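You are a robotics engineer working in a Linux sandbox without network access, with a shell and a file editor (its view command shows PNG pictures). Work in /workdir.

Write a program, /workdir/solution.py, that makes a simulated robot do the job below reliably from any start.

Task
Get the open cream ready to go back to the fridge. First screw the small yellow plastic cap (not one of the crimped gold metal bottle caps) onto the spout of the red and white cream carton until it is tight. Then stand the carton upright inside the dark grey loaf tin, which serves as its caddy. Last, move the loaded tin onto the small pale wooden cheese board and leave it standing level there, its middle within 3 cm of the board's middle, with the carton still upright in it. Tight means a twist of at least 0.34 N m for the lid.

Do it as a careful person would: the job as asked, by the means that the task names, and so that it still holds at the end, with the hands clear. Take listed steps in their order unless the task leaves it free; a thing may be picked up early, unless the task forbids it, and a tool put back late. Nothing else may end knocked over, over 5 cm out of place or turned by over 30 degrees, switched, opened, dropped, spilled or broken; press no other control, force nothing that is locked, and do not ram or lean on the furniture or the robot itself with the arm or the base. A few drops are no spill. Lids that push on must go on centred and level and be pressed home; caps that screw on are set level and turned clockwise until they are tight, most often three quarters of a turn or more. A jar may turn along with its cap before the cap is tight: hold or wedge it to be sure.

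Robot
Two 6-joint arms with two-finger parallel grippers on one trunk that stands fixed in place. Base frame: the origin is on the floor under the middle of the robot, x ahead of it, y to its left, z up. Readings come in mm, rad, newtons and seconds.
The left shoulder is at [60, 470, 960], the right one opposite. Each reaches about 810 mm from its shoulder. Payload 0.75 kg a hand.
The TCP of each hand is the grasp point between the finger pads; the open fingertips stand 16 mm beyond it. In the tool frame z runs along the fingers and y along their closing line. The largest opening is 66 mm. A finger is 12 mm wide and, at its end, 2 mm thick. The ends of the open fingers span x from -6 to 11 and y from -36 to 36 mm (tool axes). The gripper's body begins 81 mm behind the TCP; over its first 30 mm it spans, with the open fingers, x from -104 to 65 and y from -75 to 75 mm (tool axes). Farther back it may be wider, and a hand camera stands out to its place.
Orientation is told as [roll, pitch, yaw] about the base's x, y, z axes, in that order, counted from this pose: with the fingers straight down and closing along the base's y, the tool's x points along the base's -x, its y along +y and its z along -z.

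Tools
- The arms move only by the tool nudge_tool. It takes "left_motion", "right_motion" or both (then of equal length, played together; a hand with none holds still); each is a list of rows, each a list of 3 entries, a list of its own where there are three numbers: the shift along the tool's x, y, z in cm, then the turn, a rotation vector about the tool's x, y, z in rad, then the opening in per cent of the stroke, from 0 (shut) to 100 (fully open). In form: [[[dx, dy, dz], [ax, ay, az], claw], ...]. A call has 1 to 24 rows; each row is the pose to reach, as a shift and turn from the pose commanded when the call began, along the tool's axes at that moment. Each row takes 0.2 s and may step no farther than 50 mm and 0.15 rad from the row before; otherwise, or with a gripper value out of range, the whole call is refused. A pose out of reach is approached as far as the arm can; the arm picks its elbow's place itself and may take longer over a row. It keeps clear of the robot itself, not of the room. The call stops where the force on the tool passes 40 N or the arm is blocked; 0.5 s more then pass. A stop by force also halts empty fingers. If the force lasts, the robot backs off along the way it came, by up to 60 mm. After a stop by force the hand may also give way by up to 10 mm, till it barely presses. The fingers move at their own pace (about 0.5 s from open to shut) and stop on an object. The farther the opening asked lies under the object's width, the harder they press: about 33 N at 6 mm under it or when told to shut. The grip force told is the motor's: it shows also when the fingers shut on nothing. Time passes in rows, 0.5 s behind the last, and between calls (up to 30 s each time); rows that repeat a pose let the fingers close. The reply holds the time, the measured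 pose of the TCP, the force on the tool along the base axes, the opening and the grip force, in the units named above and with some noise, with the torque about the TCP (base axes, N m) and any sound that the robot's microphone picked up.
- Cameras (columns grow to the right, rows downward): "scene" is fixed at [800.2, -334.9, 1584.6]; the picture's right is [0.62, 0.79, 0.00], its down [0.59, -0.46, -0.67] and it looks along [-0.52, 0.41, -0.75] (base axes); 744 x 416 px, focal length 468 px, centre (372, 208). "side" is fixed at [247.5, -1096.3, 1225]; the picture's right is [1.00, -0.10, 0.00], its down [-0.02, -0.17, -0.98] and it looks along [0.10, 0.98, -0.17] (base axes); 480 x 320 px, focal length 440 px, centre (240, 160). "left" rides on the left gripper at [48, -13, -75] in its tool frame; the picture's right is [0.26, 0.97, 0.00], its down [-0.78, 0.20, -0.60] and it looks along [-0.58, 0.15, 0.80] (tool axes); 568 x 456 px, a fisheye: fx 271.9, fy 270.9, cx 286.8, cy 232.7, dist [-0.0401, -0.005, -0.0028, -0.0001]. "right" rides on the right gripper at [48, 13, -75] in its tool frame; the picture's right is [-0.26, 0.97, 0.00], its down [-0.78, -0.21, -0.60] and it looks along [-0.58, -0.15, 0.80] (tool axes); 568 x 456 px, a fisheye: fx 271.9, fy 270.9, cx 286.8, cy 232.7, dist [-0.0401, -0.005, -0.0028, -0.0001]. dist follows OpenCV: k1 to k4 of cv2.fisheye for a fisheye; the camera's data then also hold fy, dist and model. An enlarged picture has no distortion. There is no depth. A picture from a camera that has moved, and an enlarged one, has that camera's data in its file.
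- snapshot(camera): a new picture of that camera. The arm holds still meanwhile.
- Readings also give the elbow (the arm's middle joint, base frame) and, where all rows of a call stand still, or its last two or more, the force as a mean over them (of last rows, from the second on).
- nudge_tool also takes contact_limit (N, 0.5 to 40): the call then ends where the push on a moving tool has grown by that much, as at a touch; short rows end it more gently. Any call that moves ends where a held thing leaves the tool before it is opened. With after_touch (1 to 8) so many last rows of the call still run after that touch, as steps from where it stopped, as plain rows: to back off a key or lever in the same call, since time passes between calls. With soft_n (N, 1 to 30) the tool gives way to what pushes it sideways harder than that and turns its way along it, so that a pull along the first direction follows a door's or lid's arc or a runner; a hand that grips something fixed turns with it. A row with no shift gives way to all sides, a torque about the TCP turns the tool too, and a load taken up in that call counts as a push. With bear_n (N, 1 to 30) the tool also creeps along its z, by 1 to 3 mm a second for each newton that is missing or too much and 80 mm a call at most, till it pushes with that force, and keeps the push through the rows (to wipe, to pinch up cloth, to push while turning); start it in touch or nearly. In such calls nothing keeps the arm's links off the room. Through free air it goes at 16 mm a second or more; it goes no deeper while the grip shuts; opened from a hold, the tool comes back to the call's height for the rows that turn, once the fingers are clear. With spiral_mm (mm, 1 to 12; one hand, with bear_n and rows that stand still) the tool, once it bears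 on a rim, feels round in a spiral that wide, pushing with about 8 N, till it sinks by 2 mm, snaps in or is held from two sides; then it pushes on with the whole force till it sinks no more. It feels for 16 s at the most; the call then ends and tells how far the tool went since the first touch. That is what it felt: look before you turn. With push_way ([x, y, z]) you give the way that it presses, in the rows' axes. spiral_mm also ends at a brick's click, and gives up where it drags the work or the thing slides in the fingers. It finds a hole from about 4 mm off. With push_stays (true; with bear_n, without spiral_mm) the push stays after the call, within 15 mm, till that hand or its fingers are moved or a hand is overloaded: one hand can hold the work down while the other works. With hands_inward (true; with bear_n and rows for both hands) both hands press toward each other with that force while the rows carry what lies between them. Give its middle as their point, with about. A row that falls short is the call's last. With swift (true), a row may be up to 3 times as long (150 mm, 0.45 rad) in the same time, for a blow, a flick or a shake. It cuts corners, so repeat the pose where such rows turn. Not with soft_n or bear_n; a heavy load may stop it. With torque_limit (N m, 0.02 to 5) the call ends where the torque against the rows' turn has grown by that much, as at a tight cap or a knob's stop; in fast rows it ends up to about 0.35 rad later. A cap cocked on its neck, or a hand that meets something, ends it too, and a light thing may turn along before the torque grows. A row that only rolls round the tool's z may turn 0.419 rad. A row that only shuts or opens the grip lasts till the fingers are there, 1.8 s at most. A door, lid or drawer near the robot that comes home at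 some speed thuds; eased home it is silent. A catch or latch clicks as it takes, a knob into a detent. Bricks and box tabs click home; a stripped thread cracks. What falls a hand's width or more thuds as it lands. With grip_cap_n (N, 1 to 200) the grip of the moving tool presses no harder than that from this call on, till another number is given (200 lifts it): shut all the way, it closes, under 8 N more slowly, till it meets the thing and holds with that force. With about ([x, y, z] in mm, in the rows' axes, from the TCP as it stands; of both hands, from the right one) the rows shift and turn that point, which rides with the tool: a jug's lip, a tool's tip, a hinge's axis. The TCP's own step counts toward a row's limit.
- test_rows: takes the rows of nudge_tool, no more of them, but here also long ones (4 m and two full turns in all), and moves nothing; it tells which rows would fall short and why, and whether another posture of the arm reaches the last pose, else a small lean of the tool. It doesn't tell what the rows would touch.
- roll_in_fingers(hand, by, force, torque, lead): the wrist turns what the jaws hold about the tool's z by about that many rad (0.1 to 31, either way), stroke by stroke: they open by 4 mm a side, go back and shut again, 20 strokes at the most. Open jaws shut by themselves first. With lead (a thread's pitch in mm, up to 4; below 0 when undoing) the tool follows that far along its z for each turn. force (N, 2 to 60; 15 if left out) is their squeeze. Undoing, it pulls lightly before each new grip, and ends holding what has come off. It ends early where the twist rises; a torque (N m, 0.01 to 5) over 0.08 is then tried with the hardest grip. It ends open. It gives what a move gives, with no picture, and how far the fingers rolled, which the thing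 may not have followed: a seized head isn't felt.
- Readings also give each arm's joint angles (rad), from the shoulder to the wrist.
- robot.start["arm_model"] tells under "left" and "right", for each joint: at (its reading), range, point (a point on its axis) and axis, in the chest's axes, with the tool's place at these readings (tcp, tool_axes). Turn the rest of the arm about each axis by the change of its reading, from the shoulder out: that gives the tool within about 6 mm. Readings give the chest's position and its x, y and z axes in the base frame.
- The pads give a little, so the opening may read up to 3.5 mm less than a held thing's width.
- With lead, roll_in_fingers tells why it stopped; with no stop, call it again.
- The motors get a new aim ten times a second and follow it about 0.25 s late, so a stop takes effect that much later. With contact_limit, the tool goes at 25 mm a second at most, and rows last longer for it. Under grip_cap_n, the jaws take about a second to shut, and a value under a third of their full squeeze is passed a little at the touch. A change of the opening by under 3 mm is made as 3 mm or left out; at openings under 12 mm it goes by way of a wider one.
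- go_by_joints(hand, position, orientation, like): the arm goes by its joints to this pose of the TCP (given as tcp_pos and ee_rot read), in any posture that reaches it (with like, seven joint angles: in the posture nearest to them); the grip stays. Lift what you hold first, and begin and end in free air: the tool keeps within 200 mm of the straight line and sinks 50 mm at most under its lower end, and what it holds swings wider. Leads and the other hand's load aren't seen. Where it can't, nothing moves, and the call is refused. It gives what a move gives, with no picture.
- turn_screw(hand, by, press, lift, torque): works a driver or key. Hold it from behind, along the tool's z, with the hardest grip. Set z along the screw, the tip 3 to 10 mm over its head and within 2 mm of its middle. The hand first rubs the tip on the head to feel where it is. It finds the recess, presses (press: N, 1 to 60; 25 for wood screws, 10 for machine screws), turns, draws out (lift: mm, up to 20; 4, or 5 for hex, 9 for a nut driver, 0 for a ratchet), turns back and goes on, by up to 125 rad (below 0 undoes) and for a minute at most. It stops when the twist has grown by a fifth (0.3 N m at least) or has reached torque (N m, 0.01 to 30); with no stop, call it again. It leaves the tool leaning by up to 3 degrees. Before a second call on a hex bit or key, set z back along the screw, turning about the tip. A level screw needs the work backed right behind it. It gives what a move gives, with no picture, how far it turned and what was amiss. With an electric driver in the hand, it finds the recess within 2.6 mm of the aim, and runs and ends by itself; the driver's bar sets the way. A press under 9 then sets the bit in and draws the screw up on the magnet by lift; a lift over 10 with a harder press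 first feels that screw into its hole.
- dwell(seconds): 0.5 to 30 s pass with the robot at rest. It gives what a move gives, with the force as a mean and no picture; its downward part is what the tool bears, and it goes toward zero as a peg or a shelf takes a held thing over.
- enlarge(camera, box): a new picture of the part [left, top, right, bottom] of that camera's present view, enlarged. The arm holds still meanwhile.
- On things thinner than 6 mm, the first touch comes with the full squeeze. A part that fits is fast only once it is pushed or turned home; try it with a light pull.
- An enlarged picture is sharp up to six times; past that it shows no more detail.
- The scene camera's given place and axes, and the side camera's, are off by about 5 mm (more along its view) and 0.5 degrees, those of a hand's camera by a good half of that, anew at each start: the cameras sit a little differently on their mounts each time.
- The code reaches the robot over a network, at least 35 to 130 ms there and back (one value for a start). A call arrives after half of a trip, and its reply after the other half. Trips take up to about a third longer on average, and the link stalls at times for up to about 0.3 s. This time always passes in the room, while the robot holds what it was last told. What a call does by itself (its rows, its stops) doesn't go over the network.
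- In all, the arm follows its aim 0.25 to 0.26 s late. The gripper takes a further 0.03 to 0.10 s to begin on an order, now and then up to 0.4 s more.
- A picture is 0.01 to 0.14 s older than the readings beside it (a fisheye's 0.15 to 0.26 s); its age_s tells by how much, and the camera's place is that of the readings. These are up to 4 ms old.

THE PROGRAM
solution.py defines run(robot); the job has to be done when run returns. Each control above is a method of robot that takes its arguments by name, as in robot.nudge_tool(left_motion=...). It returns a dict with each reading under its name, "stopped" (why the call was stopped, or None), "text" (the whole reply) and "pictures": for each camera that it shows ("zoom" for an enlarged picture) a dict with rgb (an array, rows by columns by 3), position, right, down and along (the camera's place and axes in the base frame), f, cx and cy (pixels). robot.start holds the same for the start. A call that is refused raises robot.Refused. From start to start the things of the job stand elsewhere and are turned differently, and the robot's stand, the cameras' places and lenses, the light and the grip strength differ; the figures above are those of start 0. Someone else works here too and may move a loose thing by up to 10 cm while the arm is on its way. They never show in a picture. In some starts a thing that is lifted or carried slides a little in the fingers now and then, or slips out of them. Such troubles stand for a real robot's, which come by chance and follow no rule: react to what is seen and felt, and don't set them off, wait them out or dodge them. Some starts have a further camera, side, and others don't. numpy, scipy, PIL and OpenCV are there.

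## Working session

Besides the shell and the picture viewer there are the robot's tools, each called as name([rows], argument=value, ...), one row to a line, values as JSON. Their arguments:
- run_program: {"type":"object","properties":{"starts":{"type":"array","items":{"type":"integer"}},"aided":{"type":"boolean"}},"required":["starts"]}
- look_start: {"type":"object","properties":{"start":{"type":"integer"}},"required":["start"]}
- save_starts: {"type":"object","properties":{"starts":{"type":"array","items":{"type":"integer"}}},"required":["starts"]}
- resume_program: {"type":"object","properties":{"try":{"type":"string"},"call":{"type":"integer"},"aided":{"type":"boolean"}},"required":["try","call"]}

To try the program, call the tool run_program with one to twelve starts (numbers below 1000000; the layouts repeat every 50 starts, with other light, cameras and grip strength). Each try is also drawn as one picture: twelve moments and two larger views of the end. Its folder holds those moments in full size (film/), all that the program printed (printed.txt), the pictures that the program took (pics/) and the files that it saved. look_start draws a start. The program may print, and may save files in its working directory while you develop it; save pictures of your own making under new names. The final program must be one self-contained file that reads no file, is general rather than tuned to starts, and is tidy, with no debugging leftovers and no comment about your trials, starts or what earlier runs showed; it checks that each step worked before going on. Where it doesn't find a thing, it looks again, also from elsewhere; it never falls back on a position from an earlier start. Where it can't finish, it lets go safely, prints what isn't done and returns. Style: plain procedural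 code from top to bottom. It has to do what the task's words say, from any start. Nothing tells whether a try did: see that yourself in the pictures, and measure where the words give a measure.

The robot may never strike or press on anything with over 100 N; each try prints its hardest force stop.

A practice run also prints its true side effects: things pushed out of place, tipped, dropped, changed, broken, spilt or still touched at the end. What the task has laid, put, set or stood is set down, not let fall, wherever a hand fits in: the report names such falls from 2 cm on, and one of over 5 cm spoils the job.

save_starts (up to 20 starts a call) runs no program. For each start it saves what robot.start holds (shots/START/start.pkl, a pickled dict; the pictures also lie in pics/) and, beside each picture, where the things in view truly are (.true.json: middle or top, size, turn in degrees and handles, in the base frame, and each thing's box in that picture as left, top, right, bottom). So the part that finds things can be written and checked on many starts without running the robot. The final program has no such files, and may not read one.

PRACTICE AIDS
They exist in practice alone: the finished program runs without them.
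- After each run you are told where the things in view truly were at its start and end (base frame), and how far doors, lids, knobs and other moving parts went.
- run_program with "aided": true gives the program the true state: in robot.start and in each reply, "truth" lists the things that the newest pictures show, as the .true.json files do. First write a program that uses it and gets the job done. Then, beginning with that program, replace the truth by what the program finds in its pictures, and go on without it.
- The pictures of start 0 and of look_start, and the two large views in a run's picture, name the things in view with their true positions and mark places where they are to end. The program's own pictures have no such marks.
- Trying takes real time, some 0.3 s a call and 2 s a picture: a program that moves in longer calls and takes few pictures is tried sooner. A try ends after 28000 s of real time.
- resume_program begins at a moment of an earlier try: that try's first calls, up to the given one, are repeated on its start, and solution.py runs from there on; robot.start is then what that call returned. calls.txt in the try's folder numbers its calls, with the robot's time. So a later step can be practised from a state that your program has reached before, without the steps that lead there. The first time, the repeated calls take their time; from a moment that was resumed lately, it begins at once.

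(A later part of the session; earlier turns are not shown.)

```bash
cd /workdir; cat dev/p1_motion.py
```

```text
import cv2
import numpy as np
from scipy.linalg import block_diag
from scipy.spatial.transform import Rotation

# Lengths are in mm and angles in rad. A pose is a pair (position, rotation matrix) in the base frame.
UP = np.array([0.0, 0.0, 1.0])
DOWN = np.diag([-1.0, 1.0, -1.0])
ORIGIN = (np.zeros(3), np.eye(3))
TABLE = 860.0
TIP = 16.0
STROKE = 66.0
SHOULDER = {"left": np.array([60.0, 470.0, 960.0]), "right": np.array([60.0, -470.0, 960.0])}
JOINT_LOW = np.array([-3.0, -1.7, 0.42, -2.9, 0.15, -2.98])
JOINT_HIGH = np.array([3.0, 1.17, 3.0, 2.9, 2.15, 2.98])
JOINT_PLAY = np.array([4, 18, 7, 5, 5, 4]) * 1e-3
JOINT_STIFFNESS = np.array([43, 265, 227, 10.4, 37, 10.4]) * 1e3
JOINT_SAG = np.array([0, 9, 0, 0, 2, 0]) * 1e-3
WRIST = np.array([0, 0, 0, 1, 1, 0])

state = {}
arms = {}
things = {}
cameras = {}


class Trouble(Exception):
    """A step did not work out."""


# ---------------------------------------------------------------- geometry

def rot_z(angle):
    c, s = np.cos(angle), np.sin(angle)
    return np.array([[c, -s, 0], [s, c, 0], [0, 0, 1.0]])


def rot_y(angle):
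    c, s = np.cos(angle), np.sin(angle)
    return np.array([[c, 0, s], [0, 1.0, 0], [-s, 0, c]])


def rot_about(vector):
    return cv2.Rodrigues(np.asarray(vector, float))[0]


def rot_vector(R):
    return Rotation.from_matrix(R).as_rotvec()


def wrap(angle, period=2 * np.pi):
    return (angle + period / 2) % period - period / 2


def flat(vector):
    return float(np.hypot(vector[0], vector[1]))


def at_height(p, z):
    return np.array([p[0], p[1], z], float)


def compose(outer, inner):
    return outer[0] + outer[1] @ inner[0], outer[1] @ inner[1]


def relative(frame, pose):
    return frame[1].T @ (pose[0] - frame[0]), frame[1].T @ pose[1]


def placed(pose, points):
    return points @ pose[1].T + pose[0]


def shifted(pose, shift):
    return pose[0] + shift, pose[1]


def yaw_of(pose):
    return np.arctan2(pose[1][1, 0], pose[1][0, 0])


def bearing(hand, p):
    return np.arctan2(p[1] - SHOULDER[hand][1], p[0] - SHOULDER[hand][0])


def pointing(heading, lean=0.0, roll=0.0):
    """Fingers down, leaning toward a heading, then rolled about their own direction."""
    return rot_z(heading) @ rot_y(-lean) @ DOWN @ rot_z(roll)


def forward(hand, q):
    waist = rot_z(q[0])
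    forearm = waist @ rot_y(q[1] + q[2])
    R = forearm @ rot_z(q[3]) @ rot_y(q[4]) @ rot_z(q[5])
    return SHOULDER[hand] + waist @ rot_y(q[1]) @ [60, 0, 300] + 300 * forearm[:, 2] + 200 * R[:, 2], R


def inverse(hand, p, R):
    wrist = p - 200 * R[:, 2] - SHOULDER[hand]
    upper, crook = np.hypot(60, 300), np.arctan2(60, 300)
    bend = np.arccos(np.clip((wrist @ wrist - upper ** 2 - 300 ** 2) / (600 * upper), -1, 1))
    waist = np.arctan2(wrist[1], wrist[0])
    lift = np.arctan2(flat(wrist), wrist[2]) - np.arctan2(300 * np.sin(bend), upper + 300 * np.cos(bend))
    W = (rot_z(waist) @ rot_y(lift + bend)).T @ R
    return np.array([waist, lift - crook, bend + crook, np.arctan2(W[1, 2], W[0, 2]),
                     np.arccos(np.clip(W[2, 2], -1, 1)), np.arctan2(W[2, 1], -W[2, 0])])


def true_pose(hand, q, offsets=None):
    """The hand's real pose at joint readings q: the joints' zero points and the arm's foot are off."""
    offsets = arms[hand]["offsets"] if offsets is None else offsets
    p, R = forward(hand, q + offsets[:6])
    return p + offsets[6:], R


def joints_for(hand, p, R):
    """The joint readings at which the hand really has this pose."""
    offsets = arms[hand]["offsets"]
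    return inverse(hand, p - offsets[6:], R) - offsets[:6]


def slack(q):
    """How far the joints are from their limits and from a straight wrist."""
    return float(min(np.min(q - JOINT_LOW), np.min(JOINT_HIGH - q)))


# ---------------------------------------------------------------- readings

def reading(hand, name):
    return np.array(state["reply"][f"{hand}_{name}"], float)


def read_pose(hand):
    return reading(hand, "tcp_pos"), Rotation.from_euler("xyz", reading(hand, "ee_rot")).as_matrix() @ DOWN


def read_joints(hand):
    return inverse(hand, *read_pose(hand))


def hand_pose(hand):
    return true_pose(hand, read_joints(hand))


def opening(hand):
    return float(reading(hand, "opening"))


# ---------------------------------------------------------------- motion

def nudge(hand, rows, **options):
    """Play rows of (shift in mm, turn) with the hand's present grip order; tell why they stopped."""
    motion = [[[float(v) / 10 for v in shift], [float(v) for v in turn], arms[hand]["claw"]] for shift, turn in rows]
    state["reply"] = state["robot"].nudge_tool(**{f"{hand}_motion": motion}, **options)
    if state["reply"]["stopped"]:
        reset_aim(hand, read_joints(hand))
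    return state["reply"]["stopped"]


def resting_aim(hand, q, weight):
    """The aim that holds the joints at q against the arm's own weight and a load's, in N."""
    return q - JOINT_SAG + weight * jacobian(hand, q)[2] / JOINT_STIFFNESS


def reset_aim(hand, aim):
    """Start afresh from an aim that is only roughly known."""
    arms[hand].update(aim=aim, doubt=(3 * JOINT_PLAY) ** 2, way=np.zeros(6))


def grip(hand, width, **options):
    arms[hand]["claw"] = float(np.clip(100 * width / STROKE, 0, 100))
    nudge(hand, [(np.zeros(3), np.zeros(3))], **options)
    return opening(hand)


def leg(hand, start, end, pace, leeway):
    """Joint readings along a straight leg, turning whichever way the wrist allows; None if there is none.

    Joints that would pass their limits by less than the leeway stay at them."""
    (p0, R0), (p1, R1) = start, end
    quat = Rotation.from_matrix(R1 @ R0.T).as_quat()
    twist = wrap(2 * np.arctan2(quat[2], quat[3]))
    swing = rot_vector(rot_z(-twist) @ R1 @ R0.T)
    q0 = joints_for(hand, p0, R0)
    for turn in (twist, twist - 2 * np.pi * np.sign(twist)):
        rows = max(np.linalg.norm(p1 - p0) / pace, np.hypot(turn, np.linalg.norm(swing)) / min(0.125, pace / 200))
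        count = int(np.ceil(rows)) + 1
        speed = np.minimum(1.0, 0.5 * np.minimum(np.arange(count), np.arange(count)[::-1]) + 0.5)
        path = np.array([joints_for(hand, p0 + t * (p1 - p0), rot_z(t * turn) @ rot_about(t * swing) @ R0)
                         for t in np.cumsum(speed) / speed.sum()])
        if slack(path) > min(0.0, slack(q0) - 0.02) - leeway and np.abs(np.diff(np.vstack([q0, path]), axis=0)).max() < 0.9:
            return list(np.clip(path, np.minimum(JOINT_LOW, q0), np.maximum(JOINT_HIGH, q0)))
    return None


def plan(hand, start, poses, pace, leeway=0.0):
    path = []
    for end in poses:
        part = leg(hand, start, end, pace, leeway)
        if part is None:
            return None
        path += part
        start = end
    return path


def play(hand, aims, **options):
    """Command the joints through these aims, in as many calls as it takes."""
    arm = arms[hand]
    steps, last = [], arm["aim"]
    for q in aims:
        for count in range(1, 30):
            part = [last + (q - last) * k / count for k in range(count + 1)]
            poses = [forward(hand, a) for a in part]
            if all(np.linalg.norm(a[0] - b[0]) < 49 and np.linalg.norm(rot_vector(a[1].T @ b[1])) < 0.147
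                   for a, b in zip(poses, poses[1:])):
                break
        steps += part[1:]
        last = q
    while steps:
        p0, R0 = forward(hand, arm["aim"])
        count = 1
        while count < min(24, len(steps)) and np.linalg.norm(rot_vector(R0.T @ forward(hand, steps[count])[1])) < 2.8:
            count += 1
        part, steps = steps[:count], steps[count:]
        poses = [forward(hand, q) for q in part]
        arm["aim"] = part[-1]
        stopped = nudge(hand, [(R0.T @ (p - p0), rot_vector(R0.T @ R)) for p, R in poses], **options)
        if stopped:
            return stopped
        p, R = read_pose(hand)
        if np.linalg.norm(p - poses[-1][0]) > 60 or np.linalg.norm(rot_vector(R.T @ poses[-1][1])) > 0.25:
            reset_aim(hand, read_joints(hand))
            return "the arm did not follow"
    return None


def move(hand, *poses, pace=35.0, width=None, weight=None, free=True, ease=True):
    """Go through real poses on straight legs, changing over to bear a new weight (N) on the way.

    Each joint's aim leads by its friction and is eased at the end. In free air, what is missed corrects later aims."""
    arm = arms[hand]
    path = plan(hand, hand_pose(hand), poses, pace) or plan(hand, hand_pose(hand), poses, pace, 0.15)
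    if path is None:
        raise Trouble(f"the {hand} hand cannot reach {np.round(poses[-1][0])}")
    if width is not None:
        arm["claw"] = float(np.clip(100 * width / STROKE, 0, 100))
    first = last = read_joints(hand)
    weights = np.linspace(arm["weight"], arm["weight"] if weight is None else weight, len(path) + 1)[1:]
    way, aims = arm["way"], []
    for q, borne in zip(path, weights):
        moving = np.abs(q - last) > 1e-3
        way, last = np.where(moving, np.sign(q - last), way), np.where(moving, q, last)
        aims.append(resting_aim(hand, q, borne) + way * JOINT_PLAY)
    arm["way"], arm["weight"] = 0 * way if ease else way, weights[-1]
    stopped = play(hand, aims + [aims[-1], aims[-1] + (arm["way"] - way) * JOINT_PLAY])
    if free and not stopped:
        noise = (0.6 * JOINT_PLAY) ** 2 * np.where(np.abs(path[-1] - first) > JOINT_PLAY, 0.2, 1.0)
        arm["doubt"] = arm["doubt"] + 0.002 ** 2
        gain = arm["doubt"] / (arm["doubt"] + noise)
        arm["aim"] = arm["aim"] + gain * (read_joints(hand) - path[-1])
        arm["doubt"] = arm["doubt"] * (1 - gain)
    return stopped


def twist(hand, angle, step=0.14, **options):
    """Roll the wrist alone; positive is clockwise for fingers that point down."""
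    count = int(np.ceil(abs(angle) / step))
    return play(hand, [arms[hand]["aim"] + np.eye(6)[5] * angle * min(k + 1, count) / count for k in range(count + 2)], **options)


def jacobian(hand, q):
    return np.column_stack([(forward(hand, q + 1e-4 * e)[0] - forward(hand, q)[0]) / 1e-4 for e in np.eye(6)])


def sink(hand, depth):
    """Lower the aim by the shoulder alone; what the hand cannot follow presses with about 1 N a millimetre."""
    arm, shoulder = arms[hand], np.eye(6)[1]
    start = arm["aim"] + (1 - arm["way"]) * JOINT_PLAY * shoulder
    arm["way"] = np.maximum(arm["way"], 2 * shoulder - 1)
    change, rows = shoulder * depth / flat(hand_pose(hand)[0] - SHOULDER[hand]), int(abs(depth) / 2) + 1
    return play(hand, [start + change * min(k + 1, rows) / rows for k in range(rows + 1)])


def wrist_aim(hand, shift):
    """The aim, without any lead for friction, at which the wrist alone shifts the TCP sideways by so much."""
    change = np.linalg.solve(jacobian(hand, read_joints(hand))[:2, 3:5], shift[:2])
    return arms[hand]["aim"] - arms[hand]["way"] * JOINT_PLAY * WRIST + np.pad(change, (3, 1))


def line_up(hand, shift):
    """Shift the TCP sideways by the wrist alone, always coming from the same side so that its friction repeats."""
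    p = hand_pose(hand)[0] + shift
    for _ in range(2):
        if flat(p - hand_pose(hand)[0]) > 0.8:
            goal = wrist_aim(hand, p - hand_pose(hand)[0])
            arms[hand]["way"] = np.where(WRIST, 1.0, arms[hand]["way"])
            play(hand, [goal + lead * JOINT_PLAY * WRIST for lead in (-2.2, -2.2, -2.2, -0.2, 0.4, 1.0, 1.0)])
            say('    line up', (hand_pose(hand)[0] - p) @ rot_z(bearing(hand, p)))


def feel_about(hand, shift, size):
    """Lead the wrist through a figure of eight, this many rad wide each way, around a place so far aside."""
    middle = wrist_aim(hand, shift)
    arms[hand]["way"] = np.where(WRIST, 0.0, arms[hand]["way"])
    play(hand, [middle + size * np.pad([np.sin(t), 0.35 * np.sin(2 * t)], (3, 1)) for t in np.linspace(0, 2 * np.pi, 13)] + [middle])
```

```bash
cd /workdir; cat dev/p2_shapes.py dev/p4_find.py
```

```text
# ---------------------------------------------------------------- shapes of the hand and of the things

def block(xs, ys, zs):
    """Points all over a box."""
    axes = [np.linspace(a, b, int(np.ceil((b - a) / 16)) + 1) for a, b in (xs, ys, zs)]
    points = np.stack(np.meshgrid(*axes), -1).reshape(-1, 3)
    return points[np.any((points == points.min(0)) | (points == points.max(0)), axis=1)]


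HAND_BOXES = [((-22, 22), (-75, 75), (-98, -70)), ((-38, 30), (-36, 36), (-98, -85)), ((40, 62), (-25, 25), (-92, -70)),
              ((-38, 30), (-28, 28), (-220, -98))]
HAND_PARTS = [block(*box) for box in HAND_BOXES] + [block((-22, 22), (-22, 22), (-13, 13)) @ rot_y(0.44).T + [-90, 0, -118]]
HAND_BODY = np.vstack(HAND_PARTS)
FINGER = np.array([[x, y, z] for z, left, right, thick in ((16, -3, 9, 3), (6, -6, 11, 7), (-4, -9, 13, 11), (-14, -12, 15, 15),
                                                           (-28, -18, 20, 21), (-42, -25, 28, 26), (-56, -25, 25, 26))
                   for x in (left, (left + right) / 2, right) for y in ((16 - z) * 0.08, thick)])
CARTON_HALF, CARTON_TOP, SPOUT_TOP = 27.0, 120.3, 132.2
CAP_RADIUS, CAP_HEIGHT = 13.5, 10.5
TIN_HALF, TIN_HEIGHT, TIN_FLOOR, TIN_SLOPE = np.array([125.0, 65.0]), 70.0, 4.0, 0.29
BOARD_HALF, BOARD_HEIGHT = np.array([100.0, 65.0]), 25.0
SIZE = {"cap": (CAP_RADIUS, CAP_RADIUS, CAP_HEIGHT), "carton": (28.5, 28.5, CARTON_TOP + 1),
        "fallen carton": (CARTON_TOP / 2, 28.5, 2 * CARTON_HALF), "tin": (*TIN_HALF, TIN_HEIGHT), "board": (*BOARD_HALF, BOARD_HEIGHT)}
LYING = (np.array([-CARTON_TOP / 2, 0, CARTON_HALF]), rot_y(np.pi / 2))
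BOXES = {name: [((-a, a), (-b, b), (0, top))] for name, (a, b, top) in SIZE.items()}
BOXES["carton"].append(((-14, 14), (-14, 14), (0, SPOUT_TOP + 3)))
BOXES["fallen carton"].append(((0, SPOUT_TOP + 3 - CARTON_TOP / 2), (-14, 14), (13, 41)))
BOXES["hand"] = HAND_BOXES + [((-115, -65), (-22, 22), (-140, -97)), ((-25, 28), (-58, 58), (-70, -25)),
                              ((-14, 16), (-46, 46), (-25, TIP))]


def finger_points(width):
    finger = FINGER + [0, width / 2, 0]
    return np.vstack([finger, finger * [1, -1, 1]])


def thing_points(name):
    points = np.vstack([block(*box) for box in BOXES[name]])
    if name == "cap":
        return np.vstack([circle_edge(CAP_RADIUS + 0.5, z, ANY)[:, :3] for z in (0, CAP_HEIGHT)])
    if name == "tin":
        points[:, :2] *= 1 - TIN_SLOPE * (TIN_HEIGHT - points[:, 2:]) / TIN_HALF
    return points


# ---------------------------------------------------------------- outlines of things
# An outline has one row per point: position, direction of the edge, outward direction, and the kind of edge.

ANY, RED_ENDS, RED_BEGINS, BRIGHTENS, DARKENS, YELLOW_ENDS, GREY_ENDS = range(7)


def circle_edge(radius, z, kind, count=32):
    angle = (np.arange(count) + 0.5) * 2 * np.pi / count
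    out = np.column_stack([np.cos(angle), np.sin(angle), 0 * angle])
    return np.column_stack([out * radius + z * UP, np.cross(UP, out), out, np.full(count, kind)])


def straight_edge(a, b, out, kind, count):
    a, b = np.array(a, float), np.array(b, float)
    rest = np.concatenate([(b - a) / np.linalg.norm(b - a), out, [kind]])
    return np.hstack([a + (b - a) * (np.arange(count)[:, None] + 0.5) / count, np.tile(rest, (count, 1))])


def box_edge(a, b, z, kind, along, across, corner):
    ends = [straight_edge([s * a, corner - b, z], [s * a, b - corner, z], [s, 0, 0], kind, across) for s in (1, -1)]
    sides = [straight_edge([corner - a, s * b, z], [a - corner, s * b, z], [0, s, 0], kind, along) for s in (1, -1)]
    return np.vstack(ends + sides)


def facing(edge, eye, upward=0.0):
    toward = eye - edge[:, :3]
    toward /= np.linalg.norm(toward, axis=1)[:, None]
    return np.sum(toward * edge[:, 6:9], axis=1) + upward * toward[:, 2]


def cap_outline(eye):
    top, foot = circle_edge(12.8, 9.9, YELLOW_ENDS), circle_edge(CAP_RADIUS, 0.8, YELLOW_ENDS)
    return np.vstack([top[facing(top, eye) < 0], foot[facing(foot, eye) > 0]])


def cap_side_outline(eye):
    """The cap as seen from close by and nearly level with it."""
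    top, foot = circle_edge(12.6, CAP_HEIGHT - 0.2, YELLOW_ENDS), circle_edge(CAP_RADIUS, 0.3, YELLOW_ENDS, 64)
    parts = [top[facing(top, eye) < 0], foot[facing(foot, eye) > 0]]
    for side in (1, -1):
        out = rot_z(np.arctan2(eye[1], eye[0]) + side * np.arccos(CAP_RADIUS / flat(eye)))[:, 0]
        parts.append(straight_edge(13.2 * out + 2 * UP, 13.2 * out + 8.5 * UP, out, YELLOW_ENDS, 8))
    return np.vstack(parts)


def carton_body(eye):
    top = box_edge(27.6, 27.6, CARTON_TOP, RED_ENDS, 12, 12, 2)
    foot = box_edge(CARTON_HALF, CARTON_HALF, 0, ANY, 8, 8, 2)
    parts = [top, foot[facing(foot, eye) > 0.1]]
    for sx in (1, -1):
        for sy in (1, -1):
            if max(sx * eye[0], sy * eye[1]) > CARTON_HALF + 12:
                x, y = sx * CARTON_HALF, sy * CARTON_HALF
                parts.append(straight_edge([x, y, 4], [x, y, 110], [0.7 * sx, 0.7 * sy, 0], ANY, 14))
    return np.vstack(parts)


def flange_edge(eye, radius, z):
    """The part of the spout's flange that a cylinder of this radius and top leaves in view."""
    flange = circle_edge(16.45, 121.9, RED_BEGINS)
    sight = flange[:, :3] + (eye - flange[:, :3]) * (z - 121.9) / (eye[2] - 121.9)
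    return flange[(np.hypot(sight[:, 0], sight[:, 1]) > radius + 1.5) & (facing(flange, eye) > -0.6) | (facing(flange, eye) > 0)]


def open_carton_outline(eye):
    return np.vstack([carton_body(eye), flange_edge(eye, 11.0, SPOUT_TOP),
                      circle_edge(11.0, SPOUT_TOP, DARKENS, 24), circle_edge(9.2, SPOUT_TOP, BRIGHTENS, 24)])


def carton_outline(eye):
    """What shows of the carton with or without its cap."""
    return np.vstack([carton_body(eye), flange_edge(eye, CAP_RADIUS, SPOUT_TOP + 1.2)])


def closed_carton_outline(eye):
    top = circle_edge(12.8, SPOUT_TOP + 1.2, YELLOW_ENDS)
    return np.vstack([carton_outline(eye), top[facing(top, eye) < 0]])


def fallen_carton_outline(eye):
    top, foot = (box_edge(CARTON_TOP / 2, CARTON_HALF, z, ANY, 24, 12, 2) for z in (2 * CARTON_HALF, 0))
    return np.vstack([top, foot[facing(foot, eye) > 0.2]])


def tin_outline(eye):
    outer = box_edge(*TIN_HALF, 68.7, ANY, 24, 12, 14)
    outer[:, 9] = np.where(facing(outer, eye, -0.35) < 0, GREY_ENDS, ANY)
    return np.vstack([outer, box_edge(117, 57, TIN_HEIGHT, ANY, 24, 12, 10)])


def board_outline(eye):
    upper, lower = box_edge(*BOARD_HALF, 20, ANY, 18, 12, 6), box_edge(*BOARD_HALF, 5, ANY, 18, 12, 6)
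    return np.vstack([box_edge(95, 60, BOARD_HEIGHT, DARKENS, 18, 12, 4),
                      upper[facing(upper, eye, 1.0) > 0.3], lower[facing(lower, eye) > 0.2]])


def finger_outline(eye):
    parts = []
    for s in (1, -1):
        parts += [straight_edge([0, s * 32.65, TIP], [7, s * 32.65, TIP], [0, -0.3 * s, 1], BRIGHTENS, 6),
                  straight_edge([-1.6, s * 32.75, 14], [-19.9, s * 37.6, -38], [-1, -0.3 * s, 0], BRIGHTENS, 24),
                  straight_edge([8.85, s * 36.1, 13], [16, s * 50.85, -22], [0.5, s, 0], BRIGHTENS, 14)]
    return np.vstack(parts)


# ---------------------------------------------------------------- searching a picture for a thing

FOUND = {"cap": 0.55, "carton": 0.35, "tin": 0.5, "board": 0.48, "fallen carton": 0.4}
IN_HAND = {"cap": 0.3, "carton": 0.28}
STILL_THERE = {"cap": 0.38, "carton": 0.3, "tin": 0.45, "board": 0.42, "fallen carton": 0.35}
CELL = 2.5
GRID = np.stack(np.meshgrid(np.arange(200, 800, CELL), np.arange(-520, 520, CELL), indexing="ij"), -1)


def colour_cues(image):
    r, g, b = np.moveaxis(np.log(image + 12), -1, 0)
    return {"red": r - g, "grey": b - r, "yellow": 2 * g - r - b, "light": np.log(image.sum(-1) + 36)}


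def slopes(cue, soft):
    """The cue's gradient, with all strong edges counting alike."""
    smooth = cv2.GaussianBlur(cue, (7, 7), 1.0)
    gradient = np.nan_to_num(np.array(np.gradient(smooth)))
    return gradient / np.sqrt(np.sum(gradient ** 2, axis=0) + soft ** 2)


def stamp(points, values):
    """A small image with these values at these points around its middle."""
    half = int(np.abs(points[:, :2]).max() / CELL) + 4
    kernel = np.zeros((2 * half + 1, 2 * half + 1), np.float32)
    np.add.at(kernel, tuple(np.round(points[:, :2] / CELL + half).astype(int).T), values / len(points))
    return cv2.GaussianBlur(kernel, (0, 0), 0.7)


def rim_match(cue, soft, rim, turns, both_ways):
    """How well a rim at which the cue falls off fits at each place, and at which turn.

    With both_ways the worse of its ends and its sides counts, so that the grain of wood does not pass for it."""
    gradient, ends, scores = slopes(cue, soft).astype(np.float32), np.abs(rim[:, 6]) > 0.7, []
    for turn in turns:
        points, out = rim[:, :3] @ rot_z(turn).T, rim[:, 6:9] @ rot_z(turn).T
        scores.append(np.min([-sum(cv2.filter2D(gradient[k], -1, stamp(points[part], out[part, k]), borderType=cv2.BORDER_CONSTANT)
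                                   for k in (0, 1)) for part in ((ends, ~ends) if both_ways else (ends | ~ends,))], axis=0))
    return np.max(scores, axis=0), turns[np.argmax(scores, axis=0)]


def worth_searching(view, name, top):
    """The places on the table that this picture shows steeply enough and to which the thing may have got.

    Unless it is lost, it has at most been pushed aside; of the board under the tin only a clear move counts."""
    eye = eye_pose(view)[0]
    places = (np.linalg.norm(GRID - eye[:2], axis=2) < 2.6 * (eye[2] - top)) & (np.abs(GRID[..., 1]) < 440)
    places &= (GRID[..., 0] > (360 if name == "board" else 290)) & (GRID[..., 0] < 720)
    if name not in state["lost"]:
        distance = np.linalg.norm(GRID - things[name]["pose"][0][:2], axis=2)
        places &= (distance < 140) & (distance >= 25 * (name == "board" and board_covered()))
    return places


def candidates(view, name, level, count):
    """Poses at which the rim of the thing's top and its colour match the picture, seen from above."""
    carton_rim = np.vstack([box_edge(27.6, 27.6, 0, ANY, 14, 14, 2), circle_edge(16.5, 0, ANY, 40) * [1, 1, 1, 1, 1, 1, -1, -1, 1, 1]])
    top, rim, turns, cues = {
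        "cap": (8.0, circle_edge(CAP_RADIUS, 0, ANY), [0.0], [("yellow", 0.05, False)]),
        "carton": (CARTON_TOP, carton_rim, np.arange(0, 90, 7.5), [("red", 0.05, False)]),
        "tin": (TIN_HEIGHT - 1, box_edge(*TIN_HALF, 0, ANY, 80, 40, 10), np.arange(0, 180, 4.5), [("grey", 0.02, False)]),
        "board": (BOARD_HEIGHT - 2, box_edge(*(BOARD_HALF - 2.5), 0, ANY, 70, 45, 4), np.arange(0, 180, 4.5),
                  [("yellow", 0.012, False), ("light", 0.02, True)]),
        "fallen carton": (2 * CARTON_HALF, box_edge(CARTON_TOP / 2, CARTON_HALF, 0, ANY, 44, 20, 2), np.arange(0, 180, 6.0),
                          [("not wood", 0.015, False), ("grey", 0.02, False)])}[name]
    pixels = project(view, np.dstack([GRID, np.full(GRID.shape[:2], level + top)])).astype(np.float32)
    colours = colour_cues(cv2.remap(view["image"], pixels, None, cv2.INTER_LINEAR, borderValue=(np.nan,) * 3))
    colours["not wood"] = np.minimum(np.abs(colours["red"] - np.median(colours["red"][np.isfinite(colours["red"])])), 0.25)
    found = []
    for colour, soft, both_ways in cues:
        best, turn = rim_match(colours[colour], soft, rim, np.radians(turns), both_ways)
        best[~worth_searching(view, name, level + top)] = -1
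        for _ in range(count):
            cell = np.unravel_index(np.argmax(best), best.shape)
            found += [(float(best[cell]), (at_height(GRID[cell], level), rot_z(turn[cell] + half)))
                      for half in ((0, np.pi) if name == "fallen carton" else (0,))]
            best[np.linalg.norm(GRID - GRID[cell], axis=2) < 15] = -1
    return found


def colours_at(view, pose, points):
    """The colour cues at those of a thing's points that are in view."""
    pixels = project(view, placed(pose, points)).astype(np.float32)
    colours = cv2.remap(view["image"], pixels[None], None, cv2.INTER_LINEAR, borderValue=(np.nan,) * 3)[0]
    colours = colours[np.isfinite(colours[:, 0])]
    return colour_cues(colours if len(colours) > 4 else np.full((1, 3), np.nan))


def has_its_colour(view, name, pose):
    a, b, top = SIZE[name]
    if name == "fallen carton":
        face = colours_at(view, pose, np.array([[x, y, top] for x in np.linspace(-56, 56, 15) for y in np.linspace(-22, 22, 7)]))
        cap = colours_at(view, pose, np.array([[x, y, CARTON_HALF + 4] for x in range(66, 79, 3) for y in range(-10, 11, 5)]))
        white, red = np.percentile(face["red"], [30, 95])
        return white < 0.2 and red > white + 0.3 and np.percentile(cap["yellow"], 70) > 0.2
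    size = 0.8 if name == "carton" else 0.55
    ring = box_edge(size * a, size * b, top, ANY, 12, 12, 0)[:, :3]
    cues = {cue: np.median(values) for cue, values in colours_at(view, pose, ring).items()}
    if name == "cap":
        return cues["red"] > -0.07 and cues["yellow"] > 0.1
    if name == "carton":
        return cues["red"] > 0.2
    if name == "tin":
        return cues["grey"] > -0.5 and cues["yellow"] < 0.1
    return cues["yellow"] > 0.06 or cues["light"] > 6.55


def search(view, name):
    """Look all over a picture for a thing; tell whether it was found."""
    best, found, least = 0.0, None, FOUND[name] + 0.12 * (name == "board" and board_covered())
    for level in [TABLE] + [TABLE + BOARD_HEIGHT] * (name != "board" and things[name]["pose"] is not None):
        for match, (p, R) in candidates(view, name, level, 4):
            pose = (at_height(p, level_at(name, p)), R)
            if match > 0.25 and abs(pose[0][2] - level) < 6 and has_its_colour(view, name, pose):
                result = measure(view, [name], {name: pose})
                if result["score"][name] > least and match + 2 * result["score"][name] > best:
                    best, found = match + 2 * result["score"][name], result
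    if found:
        accept(found)
    return found is not None


def see(view, wanted, also=()):
    """Measure things in a picture where they are expected, and search it for the wanted ones that are not there."""
    names = [name for name in (*wanted, *also) if name in standing() and not (name == "board" and board_covered())]
    while names:
        result = measure(view, names)
        for name in [name for name in wanted if name in names]:
            freer = measure(view, names, {**result["guesses"], name: things[name]["pose"]})
            if freer["score"][name] > max(result["score"][name] + 0.05, FOUND[name]):
                result = freer
        good = [name for name in names if result["score"][name] > STILL_THERE[name]]
        if good == names:
            accept(result)
            break
        names = good
    seen = [name for name in wanted if name in names or search(view, name)]
    if "carton" in set(wanted) & state["lost"] - set(seen) and state["cap"] != "off" and search(view, "fallen carton"):
        things["carton"]["pose"] = None
        seen += ["carton", "fallen carton"]
    state["lost"] -= set(seen)
    return seen
```

```bash
cd /workdir; cat dev/p3_see.py
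```

```text
# ---------------------------------------------------------------- cameras

def make_view(picture):
    """A picture with its lens and its camera's pose; hidden pixels are NaN in 'image'."""
    u, _, v = np.linalg.svd(np.column_stack([picture["right"], picture["down"], picture["along"]]))
    return {"rgb": picture["rgb"], "image": cv2.GaussianBlur(picture["rgb"].astype(np.float32), (0, 0), 0.7),
            "pose": (np.array(picture["position"], float), u @ v),
            "focal": np.array([picture["f"], picture.get("fy", picture["f"])]),
            "centre": np.array([picture["cx"], picture["cy"]]),
            "dist": picture["dist"] if picture.get("model") == "fisheye" else None}


def to_pixels(view, points):
    """Pixels of points given in the camera's own axes."""
    if view["dist"] is None:
        scale = 1 / np.maximum(points[..., 2], 1e-3)
    else:
        radius = np.hypot(points[..., 0], points[..., 1]) + 1e-9
        angle = np.arctan2(radius, points[..., 2])
        a2, k = np.minimum(angle ** 2, 2.2), view["dist"]
        scale = angle * (1 + a2 * (k[0] + a2 * (k[1] + a2 * (k[2] + a2 * k[3])))) / radius
    return view["centre"] + view["focal"] * points[..., :2] * scale[..., None]


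def eye_pose(view, change=0.0):
    """The camera's real pose, as far as the errors of its arm or its stand are known."""
    offsets = view["owner"]["offsets"] + change
    if "hand" in view:
        return compose(true_pose(view["hand"], view["joints"], offsets), view["owner"]["mount"])
    return view["pose"][0] + offsets[:3], rot_about(offsets[3:]) @ view["pose"][1]


def project(view, points):
    p, R = eye_pose(view)
    return to_pixels(view, (np.asarray(points, float) - p) @ R)


def hide(view, points, rim=2):
    """Blank out what lies behind a convex body."""
    mask = np.zeros(view["rgb"].shape[:2], np.uint8)
    pixels = np.round(np.clip(project(view, points), -3000, 3000)).astype(np.int32)
    cv2.fillConvexPoly(mask, cv2.convexHull(pixels), 1)
    view["image"][cv2.dilate(mask, np.ones((2 * rim + 1, 2 * rim + 1), np.uint8)) > 0] = np.nan


def hide_load(view, hand):
    for name, held in arms[hand]["held"].items():
        hide(view, placed(compose(hand_pose(hand), held), thing_points(name)), 3)


def hand_view(hand, picture=None):
    """A picture of the hand's camera with the fingers blanked out."""
    view = make_view(picture or state["robot"].snapshot(camera=hand)["pictures"][hand])
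    view.update(owner=arms[hand], hand=hand, joints=read_joints(hand))
    rows, columns = np.indices(view["rgb"].shape[:2])
    view["image"][(np.hypot(columns - view["centre"][0], rows - view["centre"][1]) > 272) | (rows > 408)] = np.nan
    tip = np.array([[-2, -0.5, 16], [8.5, -0.5, 16], [8.5, 2.7, 16], [12.5, 10.5, -4], [16.5, 19, -23], [-11, 2, -12],
                    [-20, 4.5, -38], [-28, 6.5, -60], [22, 3.5, -28], [19, 24, -32]])
    root = np.array([[17, 17, -24], [22, 3.5, -28], [30, 4, -38], [29, 30, -42], [30, 4, -55], [-20, 4.5, -38],
                     [-28, 6.5, -60], [0, 40, -60], [28, 60, -62]])
    for side in (1, -1):
        for part in (tip, root):
            hide(view, placed(hand_pose(hand), (part + [0, opening(hand) / 2, 0]) * [1, side, 1]))
    return view


def room_view(camera, picture=None):
    """A picture of a fixed camera with the arms blanked out."""
    view = make_view(picture or state["robot"].snapshot(camera=camera)["pictures"][camera])
    view["owner"] = cameras[camera]
    ball = block((-32, 32), (-32, 32), (-32, 32))
    for hand in arms:
        p, R = tool = hand_pose(hand)
        joints = [SHOULDER[hand], reading(hand, "elbow"), p - 200 * R[:, 2]]
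        for a, b in zip(joints, joints[1:]):
            hide(view, np.vstack([a + ball, b + ball]))
        for part in HAND_PARTS + np.split(finger_points(opening(hand)), 2):
            hide(view, placed(tool, part))
        hide_load(view, hand)
    return view


# ---------------------------------------------------------------- fitting outlines to pictures

def edge_peaks(image, pixels, normals, kinds, reach):
    """The four best edges of the right kind along each normal: offsets, strengths, and which points show.

    Points do not show where they are hidden, or where the light burns the picture out."""
    step = max(0.5, reach / 20)
    offsets = np.arange(-reach - 2 * step, reach + 2.5 * step, step)
    grid = pixels[:, None] + offsets[None, :, None] * normals[:, None]
    along = normals[:, None, ::-1] * [-1, 1]
    colour = 12 + sum(cv2.remap(image, (grid + side * along).astype(np.float32), None, cv2.INTER_LINEAR,
                                borderValue=(np.nan,) * 3) for side in (-1.2, 0, 1.2)) / 3
    r, g, b = np.moveaxis(np.log(colour), 2, 0)
    cues = np.array([np.log(colour.sum(2)), r - g, r - b, 2 * g - r - b])
    light, red, warm, yellow = (cues[..., 2:] - cues[..., :-2]) / min(1.0, step)
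    response = np.choose(kinds.astype(int)[:, None], [np.sqrt(light ** 2 + 2 * red ** 2 + 2 * warm ** 2), -red, red,
                                                      light, -light, -yellow, 2 * warm + 0.3 * np.abs(light)])
    response = np.maximum(response, 0)
    before, here, after = response[:, :-2], response[:, 1:-1], response[:, 2:]
    peaks = np.where((here > before) & (here >= after), here, 0)
    best = np.argsort(-peaks, axis=1)[:, :4]
    a, strength, c = (np.nan_to_num(np.take_along_axis(m, best, 1)) for m in (before, peaks, after))
    where = offsets[2:-2][best] + step * np.clip(0.5 * (a - c) / (a - 2 * strength + c - 1e-9), -0.5, 0.5)
    weight = strength ** 2 / (strength ** 2 + 0.07 ** 2) * np.sqrt(strength / (strength[:, :1] + 1e-9))
    burnt = (colour[..., 0].min(1) > 258) & (weight[:, 0] < 0.5)
    return where, weight, np.isfinite(here[:, here.shape[1] // 2]) & ~burnt


def agreement(edge, match, seen):
    """How well an outline met edges, lengthwise or crosswise, whichever is worse; less if little of it is in view."""
    weights = seen * (1 - edge[:, 3:5].T ** 2)
    overall = match[seen].sum() / max(seen.sum(), 1)
    return float(np.min((weights @ match + 3 * overall) / (weights.sum(1) + 3)) * min(1.0, seen.mean() / 0.4))


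def fit_outlines(view, outlines, place, size, tries=150):
    """Find the parameters (unit normal beforehand) at which the outlines lie on the picture's edges.

    place(x) gives each outline's pose in the camera's axes. Returns x, its covariance and each outline's score."""
    x, unit, reach = np.zeros(size), np.eye(size), None
    for _ in range(4):
        poses = place(x)
        edges = [outline(-R.T @ p) for outline, (p, R) in zip(outlines, poses)]

        def pixels_at(poses, column=None):
            return to_pixels(view, np.vstack([(e[:, :3] + (0.1 * e[:, column:column + 3] if column else 0)) @ R.T + p
                                              for e, (p, R) in zip(edges, poses)]))

        pixels = pixels_at(poses)
        normals = (pixels_at(poses, 3) - pixels)[:, ::-1] * [1, -1]
        normals /= np.linalg.norm(normals, axis=1)[:, None] + 1e-12
        normals *= np.where(np.sum(normals * (pixels_at(poses, 6) - pixels), axis=1) < 0, -1, 1)[:, None]
        J = np.column_stack([100 * np.sum(normals * (pixels_at(place(x + 0.01 * e)) - pixels), axis=1) for e in unit])
        fine = max(0.6, 0.45 * view["focal"][0] / min(np.linalg.norm(p) for p, _ in poses))
        reach = max(5 * fine, reach / 2.7) if reach else float(np.clip(2.5 * np.percentile(np.linalg.norm(J, axis=1), 70), 6, 48))
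        where, weight, seen = edge_peaks(view["image"], pixels, normals, np.concatenate([e[:, 9] for e in edges]), reach)
        steps = np.random.default_rng(0).normal(size=(tries, size))
        steps[0], tries = 0, 1
        for blur in np.geomspace(reach / 3, max(fine, reach / 12), 8):
            miss = where - (steps @ J.T)[..., None]
            match = weight * np.exp(-0.5 * (miss / blur) ** 2)
            total = match.sum(2)
            stiffness = total / (total + 0.3) / (2 * blur) ** 2
            information = (J.T * stiffness[:, None]) @ J + unit
            pull = (stiffness * (match * miss).sum(2) / (total + 1e-9)) @ J - x - steps
            steps = steps + np.linalg.solve(information, pull[..., None])[..., 0]
        best = np.argmax(match.max(2).sum(1) - np.sum((x + steps) ** 2, axis=1))
        x = x + steps[best]
    cuts = np.cumsum([len(e) for e in edges])[:-1]
    scores = [agreement(*part) for part in zip(edges, np.split(match[best].max(1), cuts), np.split(seen, cuts))]
    return x, np.linalg.inv(information[best]), scores


def calibrate_mount(hand, picture):
    """Find where the camera really sits on the hand from the open fingers in its picture."""
    view = make_view(picture)
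    view["image"] += 60
    p, R = relative(read_pose(hand), view["pose"])

    def mount(x):
        return p + R @ (x[:3] * [2.0, 2.0, 4.5]), rot_about(0.004 * x[3:]) @ R

    x, _, [score] = fit_outlines(view, [finger_outline], lambda x: [relative(mount(x), ORIGIN)], 6)
    if score > arms[hand]["mount_score"]:
        arms[hand].update(mount=mount(x), mount_score=score)


def measure_load(view):
    """Find how the cap or the carton really sits in the hand that took this picture; False if it does not show."""
    arm = view["owner"]
    name = arm["load"]
    outline, sags, spread = {"cap": (cap_outline, [0], np.array([2.0, 0.5, 2.5, 0.0, 0.0, 0.0])),
                             "carton": (carton_outline, [0, 12, 24], np.array([4.0, 1.5, 4.0, 0.02, 0.05, 0.02]))}[name]
    for sag in sags:
        guess = shifted(arm["held"][name], -sag * hand_pose(view["hand"])[1][2])

        def slid(x):
            return compose((spread[:3] * x[:3], rot_about(spread[3:] * x[3:])), guess)

        x, _, [score] = fit_outlines(view, [outline], lambda x: [relative(arm["mount"], slid(x))], 6)
        state['dbg'] = (score, sag)
        if score > IN_HAND[name] + 0.1 * bool(sag):
            arm["held"] = {name: slid(x)}
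            return True
    return False


# ---------------------------------------------------------------- one joint estimate of the errors and the things' poses

def unhidden(edge, pose, eye, others):
    """Mark the points of an outline that lie behind other things, so that they are left out."""
    points, eye = placed(pose, edge[:, :3]), placed(pose, eye)
    blocked = np.zeros(len(edge), bool)
    for name, other in others.items():
        a, b, top = SIZE[name]
        rise = np.maximum(other[0][2] + top - points[:, 2], 0) / np.maximum(eye[2] - points[:, 2], 1)
        ray = (points + np.linspace(0, 1, 7)[:, None, None] * rise[:, None] * (eye - points) - other[0]) @ other[1]
        taper = TIN_SLOPE * np.maximum(top - 8 - ray[..., 2], 0) * (name == "tin")
        within = (np.abs(ray[..., 0]) < a - taper) & (np.abs(ray[..., 1]) < b - taper)
        blocked |= (within != within[0]).any(0) | within[0] & (ray[0, :, 2] < 2)
    edge = edge.copy()
    edge[blocked, :3] += 1e5 * UP
    return edge


def moved_by(pose, change):
    return pose[0] + [change[0], change[1], 0.0], rot_z(change[2]) @ pose[1]


def standing():
    """The poses of the things that are known and in no hand."""
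    return {name: thing["pose"] for name, thing in things.items()
            if thing["pose"] is not None and name not in (*arms["left"]["held"], *arms["right"]["held"])}


def pose_of(name):
    for hand, arm in arms.items():
        if name in arm["held"]:
            return compose(hand_pose(hand), arm["held"][name])
    return things[name]["pose"]


def board_covered():
    board, tin = pose_of("board"), pose_of("tin")
    return bool(board and tin and np.all(np.abs(relative(board, tin)[0][:2]) < [170, 105]))


def inside(p, name):
    return bool(np.all(np.abs((p - things[name]["pose"][0]) @ things[name]["pose"][1])[:2] < SIZE[name][:2]))


def level_at(name, p):
    """The height of what a thing at this place stands on."""
    if name not in ("tin", "board") and "tin" in standing() and inside(p, "tin"):
        return things["tin"]["pose"][0][2] + TIN_FLOOR
    return TABLE + BOARD_HEIGHT * (name != "board" and "board" in standing() and inside(p, "board"))


def tie(covariance, name, owner, link, spread, turn):
    """From now on a thing's errors are those that it takes from an arm or camera by this link, and some of its own."""
    slots = things[name]["slots"]
    covariance[slots] = link @ covariance[owner["slots"]]
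    covariance[:, slots] = covariance[:, owner["slots"]] @ link.T
    covariance[slots, slots] += np.array([spread, spread, turn]) ** 2


def link_of(pose_for, size):
    """How a pose's place and turn on the table follow the errors of an arm or camera."""
    p, R = pose_for(np.zeros(size))
    poses = [pose_for(1e-4 * e) for e in np.eye(size)]
    return np.array([[q[0] - p[0], q[1] - p[1], yaw_of((q, S @ R.T))] for q, S in poses]).T / 1e-4


def sight_link(view, name, pose):
    top = shifted(pose, SIZE[name][2] * UP)
    seen = relative(eye_pose(view), top)

    def pose_for(change):
        eye = eye_pose(view, change)
        p, R = compose(eye, seen)
        return eye[0] + (p - eye[0]) * (top[0][2] - eye[0][2]) / (p[2] - eye[0][2]), R

    return link_of(pose_for, len(view["owner"]["slots"]))


def measure(view, names, guesses=None):
    """Fit things near their known poses, or near fresh guesses, together with the errors of the camera's pose."""
    owner, guesses = view["owner"], guesses or {}
    covariance = state["covariance"].copy()
    covariance[owner["slots"], owner["slots"]] += owner["drift"] ** 2
    for name in names:
        covariance[things[name]["slots"], things[name]["slots"]] += np.array([0.8, 0.8, 0.008]) ** 2
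        if name in guesses:
            tie(covariance, name, owner, sight_link(view, name, guesses[name]), 7.0, 0.07)
    slots = np.concatenate([owner["slots"]] + [things[name]["slots"] for name in names])
    root, count = np.linalg.cholesky(covariance[np.ix_(slots, slots)]), len(owner["slots"])
    poses = [guesses.get(name, things[name]["pose"]) for name in names]

    def place(x):
        change = root @ x
        eye = eye_pose(view, change[:count])
        return [relative(eye, moved_by(pose, own)) for pose, own in zip(poses, change[count:].reshape(-1, 3))]

    def outline(name, pose):
        others = {other: at for other, at in standing().items() if other != name and other in ("carton", "tin")}
        return lambda eye: unhidden(things[name]["outline"](eye), pose, eye, others)

    x, spread, scores = fit_outlines(view, [outline(*item) for item in zip(names, poses)], place, len(slots))
    gain = covariance[:, slots] @ np.linalg.inv(root).T
    return {"guesses": guesses, "change": gain @ x, "covariance": covariance - gain @ (np.eye(len(x)) - spread) @ gain.T,
            "score": dict(zip(names, scores))}


def accept(result):
    state["covariance"] = result["covariance"]
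    for owner in [*arms.values(), *cameras.values()]:
        owner["offsets"] = owner["offsets"] + result["change"][owner["slots"]]
    for name, thing in things.items():
        pose = result["guesses"].get(name, thing["pose"])
        thing["pose"] = pose and moved_by(pose, result["change"][thing["slots"]])


def arm_covariance(hand):
    """Beforehand the joints' zero points may be off by degrees, but the TCP by little while the fingers point down."""
    covariance = np.diag(np.append(np.radians([1.3, 1.3, 1.3, 3.0, 2.4, 3.0]), [6.0, 6.0, 5.0]) ** 2)
    q = inverse(hand, at_height(0.3 * SHOULDER[hand], 980) + [340, 0, 0], DOWN)
    J = np.hstack([jacobian(hand, q), np.eye(3)])
    return covariance - covariance @ J.T @ np.linalg.solve(J @ covariance @ J.T + 6.0 ** 2 * np.eye(3), J @ covariance)


def set_up(robot):
    state.update(robot=robot, reply=robot.start, cap="off", lost=set(SIZE))
    blocks = []

    def slots(covariance):
        blocks.append(covariance)
        return sum(len(block) for block in blocks[:-1]) + np.arange(len(covariance))

    for hand in SHOULDER:
        picture = robot.start["pictures"][hand]
        arms[hand] = {"claw": 100.0, "load": None, "held": {}, "weight": 0.0, "offsets": np.zeros(9), "slots": slots(arm_covariance(hand)),
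                      "drift": np.array([0.001, 0.001, 0.001, 0.003, 0.003, 0.003, 1.2, 1.2, 1.2]),
                      "mount": relative(read_pose(hand), make_view(picture)["pose"]), "mount_score": 0.5}
        reset_aim(hand, resting_aim(hand, read_joints(hand), 0.0))
        calibrate_mount(hand, picture)
    for camera in ("scene", "side"):
        if camera in robot.start["pictures"]:
            along = make_view(robot.start["pictures"][camera])["pose"][1][:, 2]
            cameras[camera] = {"offsets": np.zeros(6), "drift": np.array([1.0, 1.0, 1.0, 0.0, 0.0, 0.0]), "slots": slots(
                block_diag(5.0 ** 2 * np.eye(3) + 9.0 ** 2 * np.outer(along, along), 0.009 ** 2 * np.eye(3)))}
    for name, outline in (("cap", cap_outline), ("carton", open_carton_outline), ("tin", tin_outline), ("board", board_outline),
                          ("fallen carton", fallen_carton_outline)):
        things[name] = {"outline": outline, "pose": None, "slots": slots(np.eye(3))}
    state["covariance"] = block_diag(*blocks)
```

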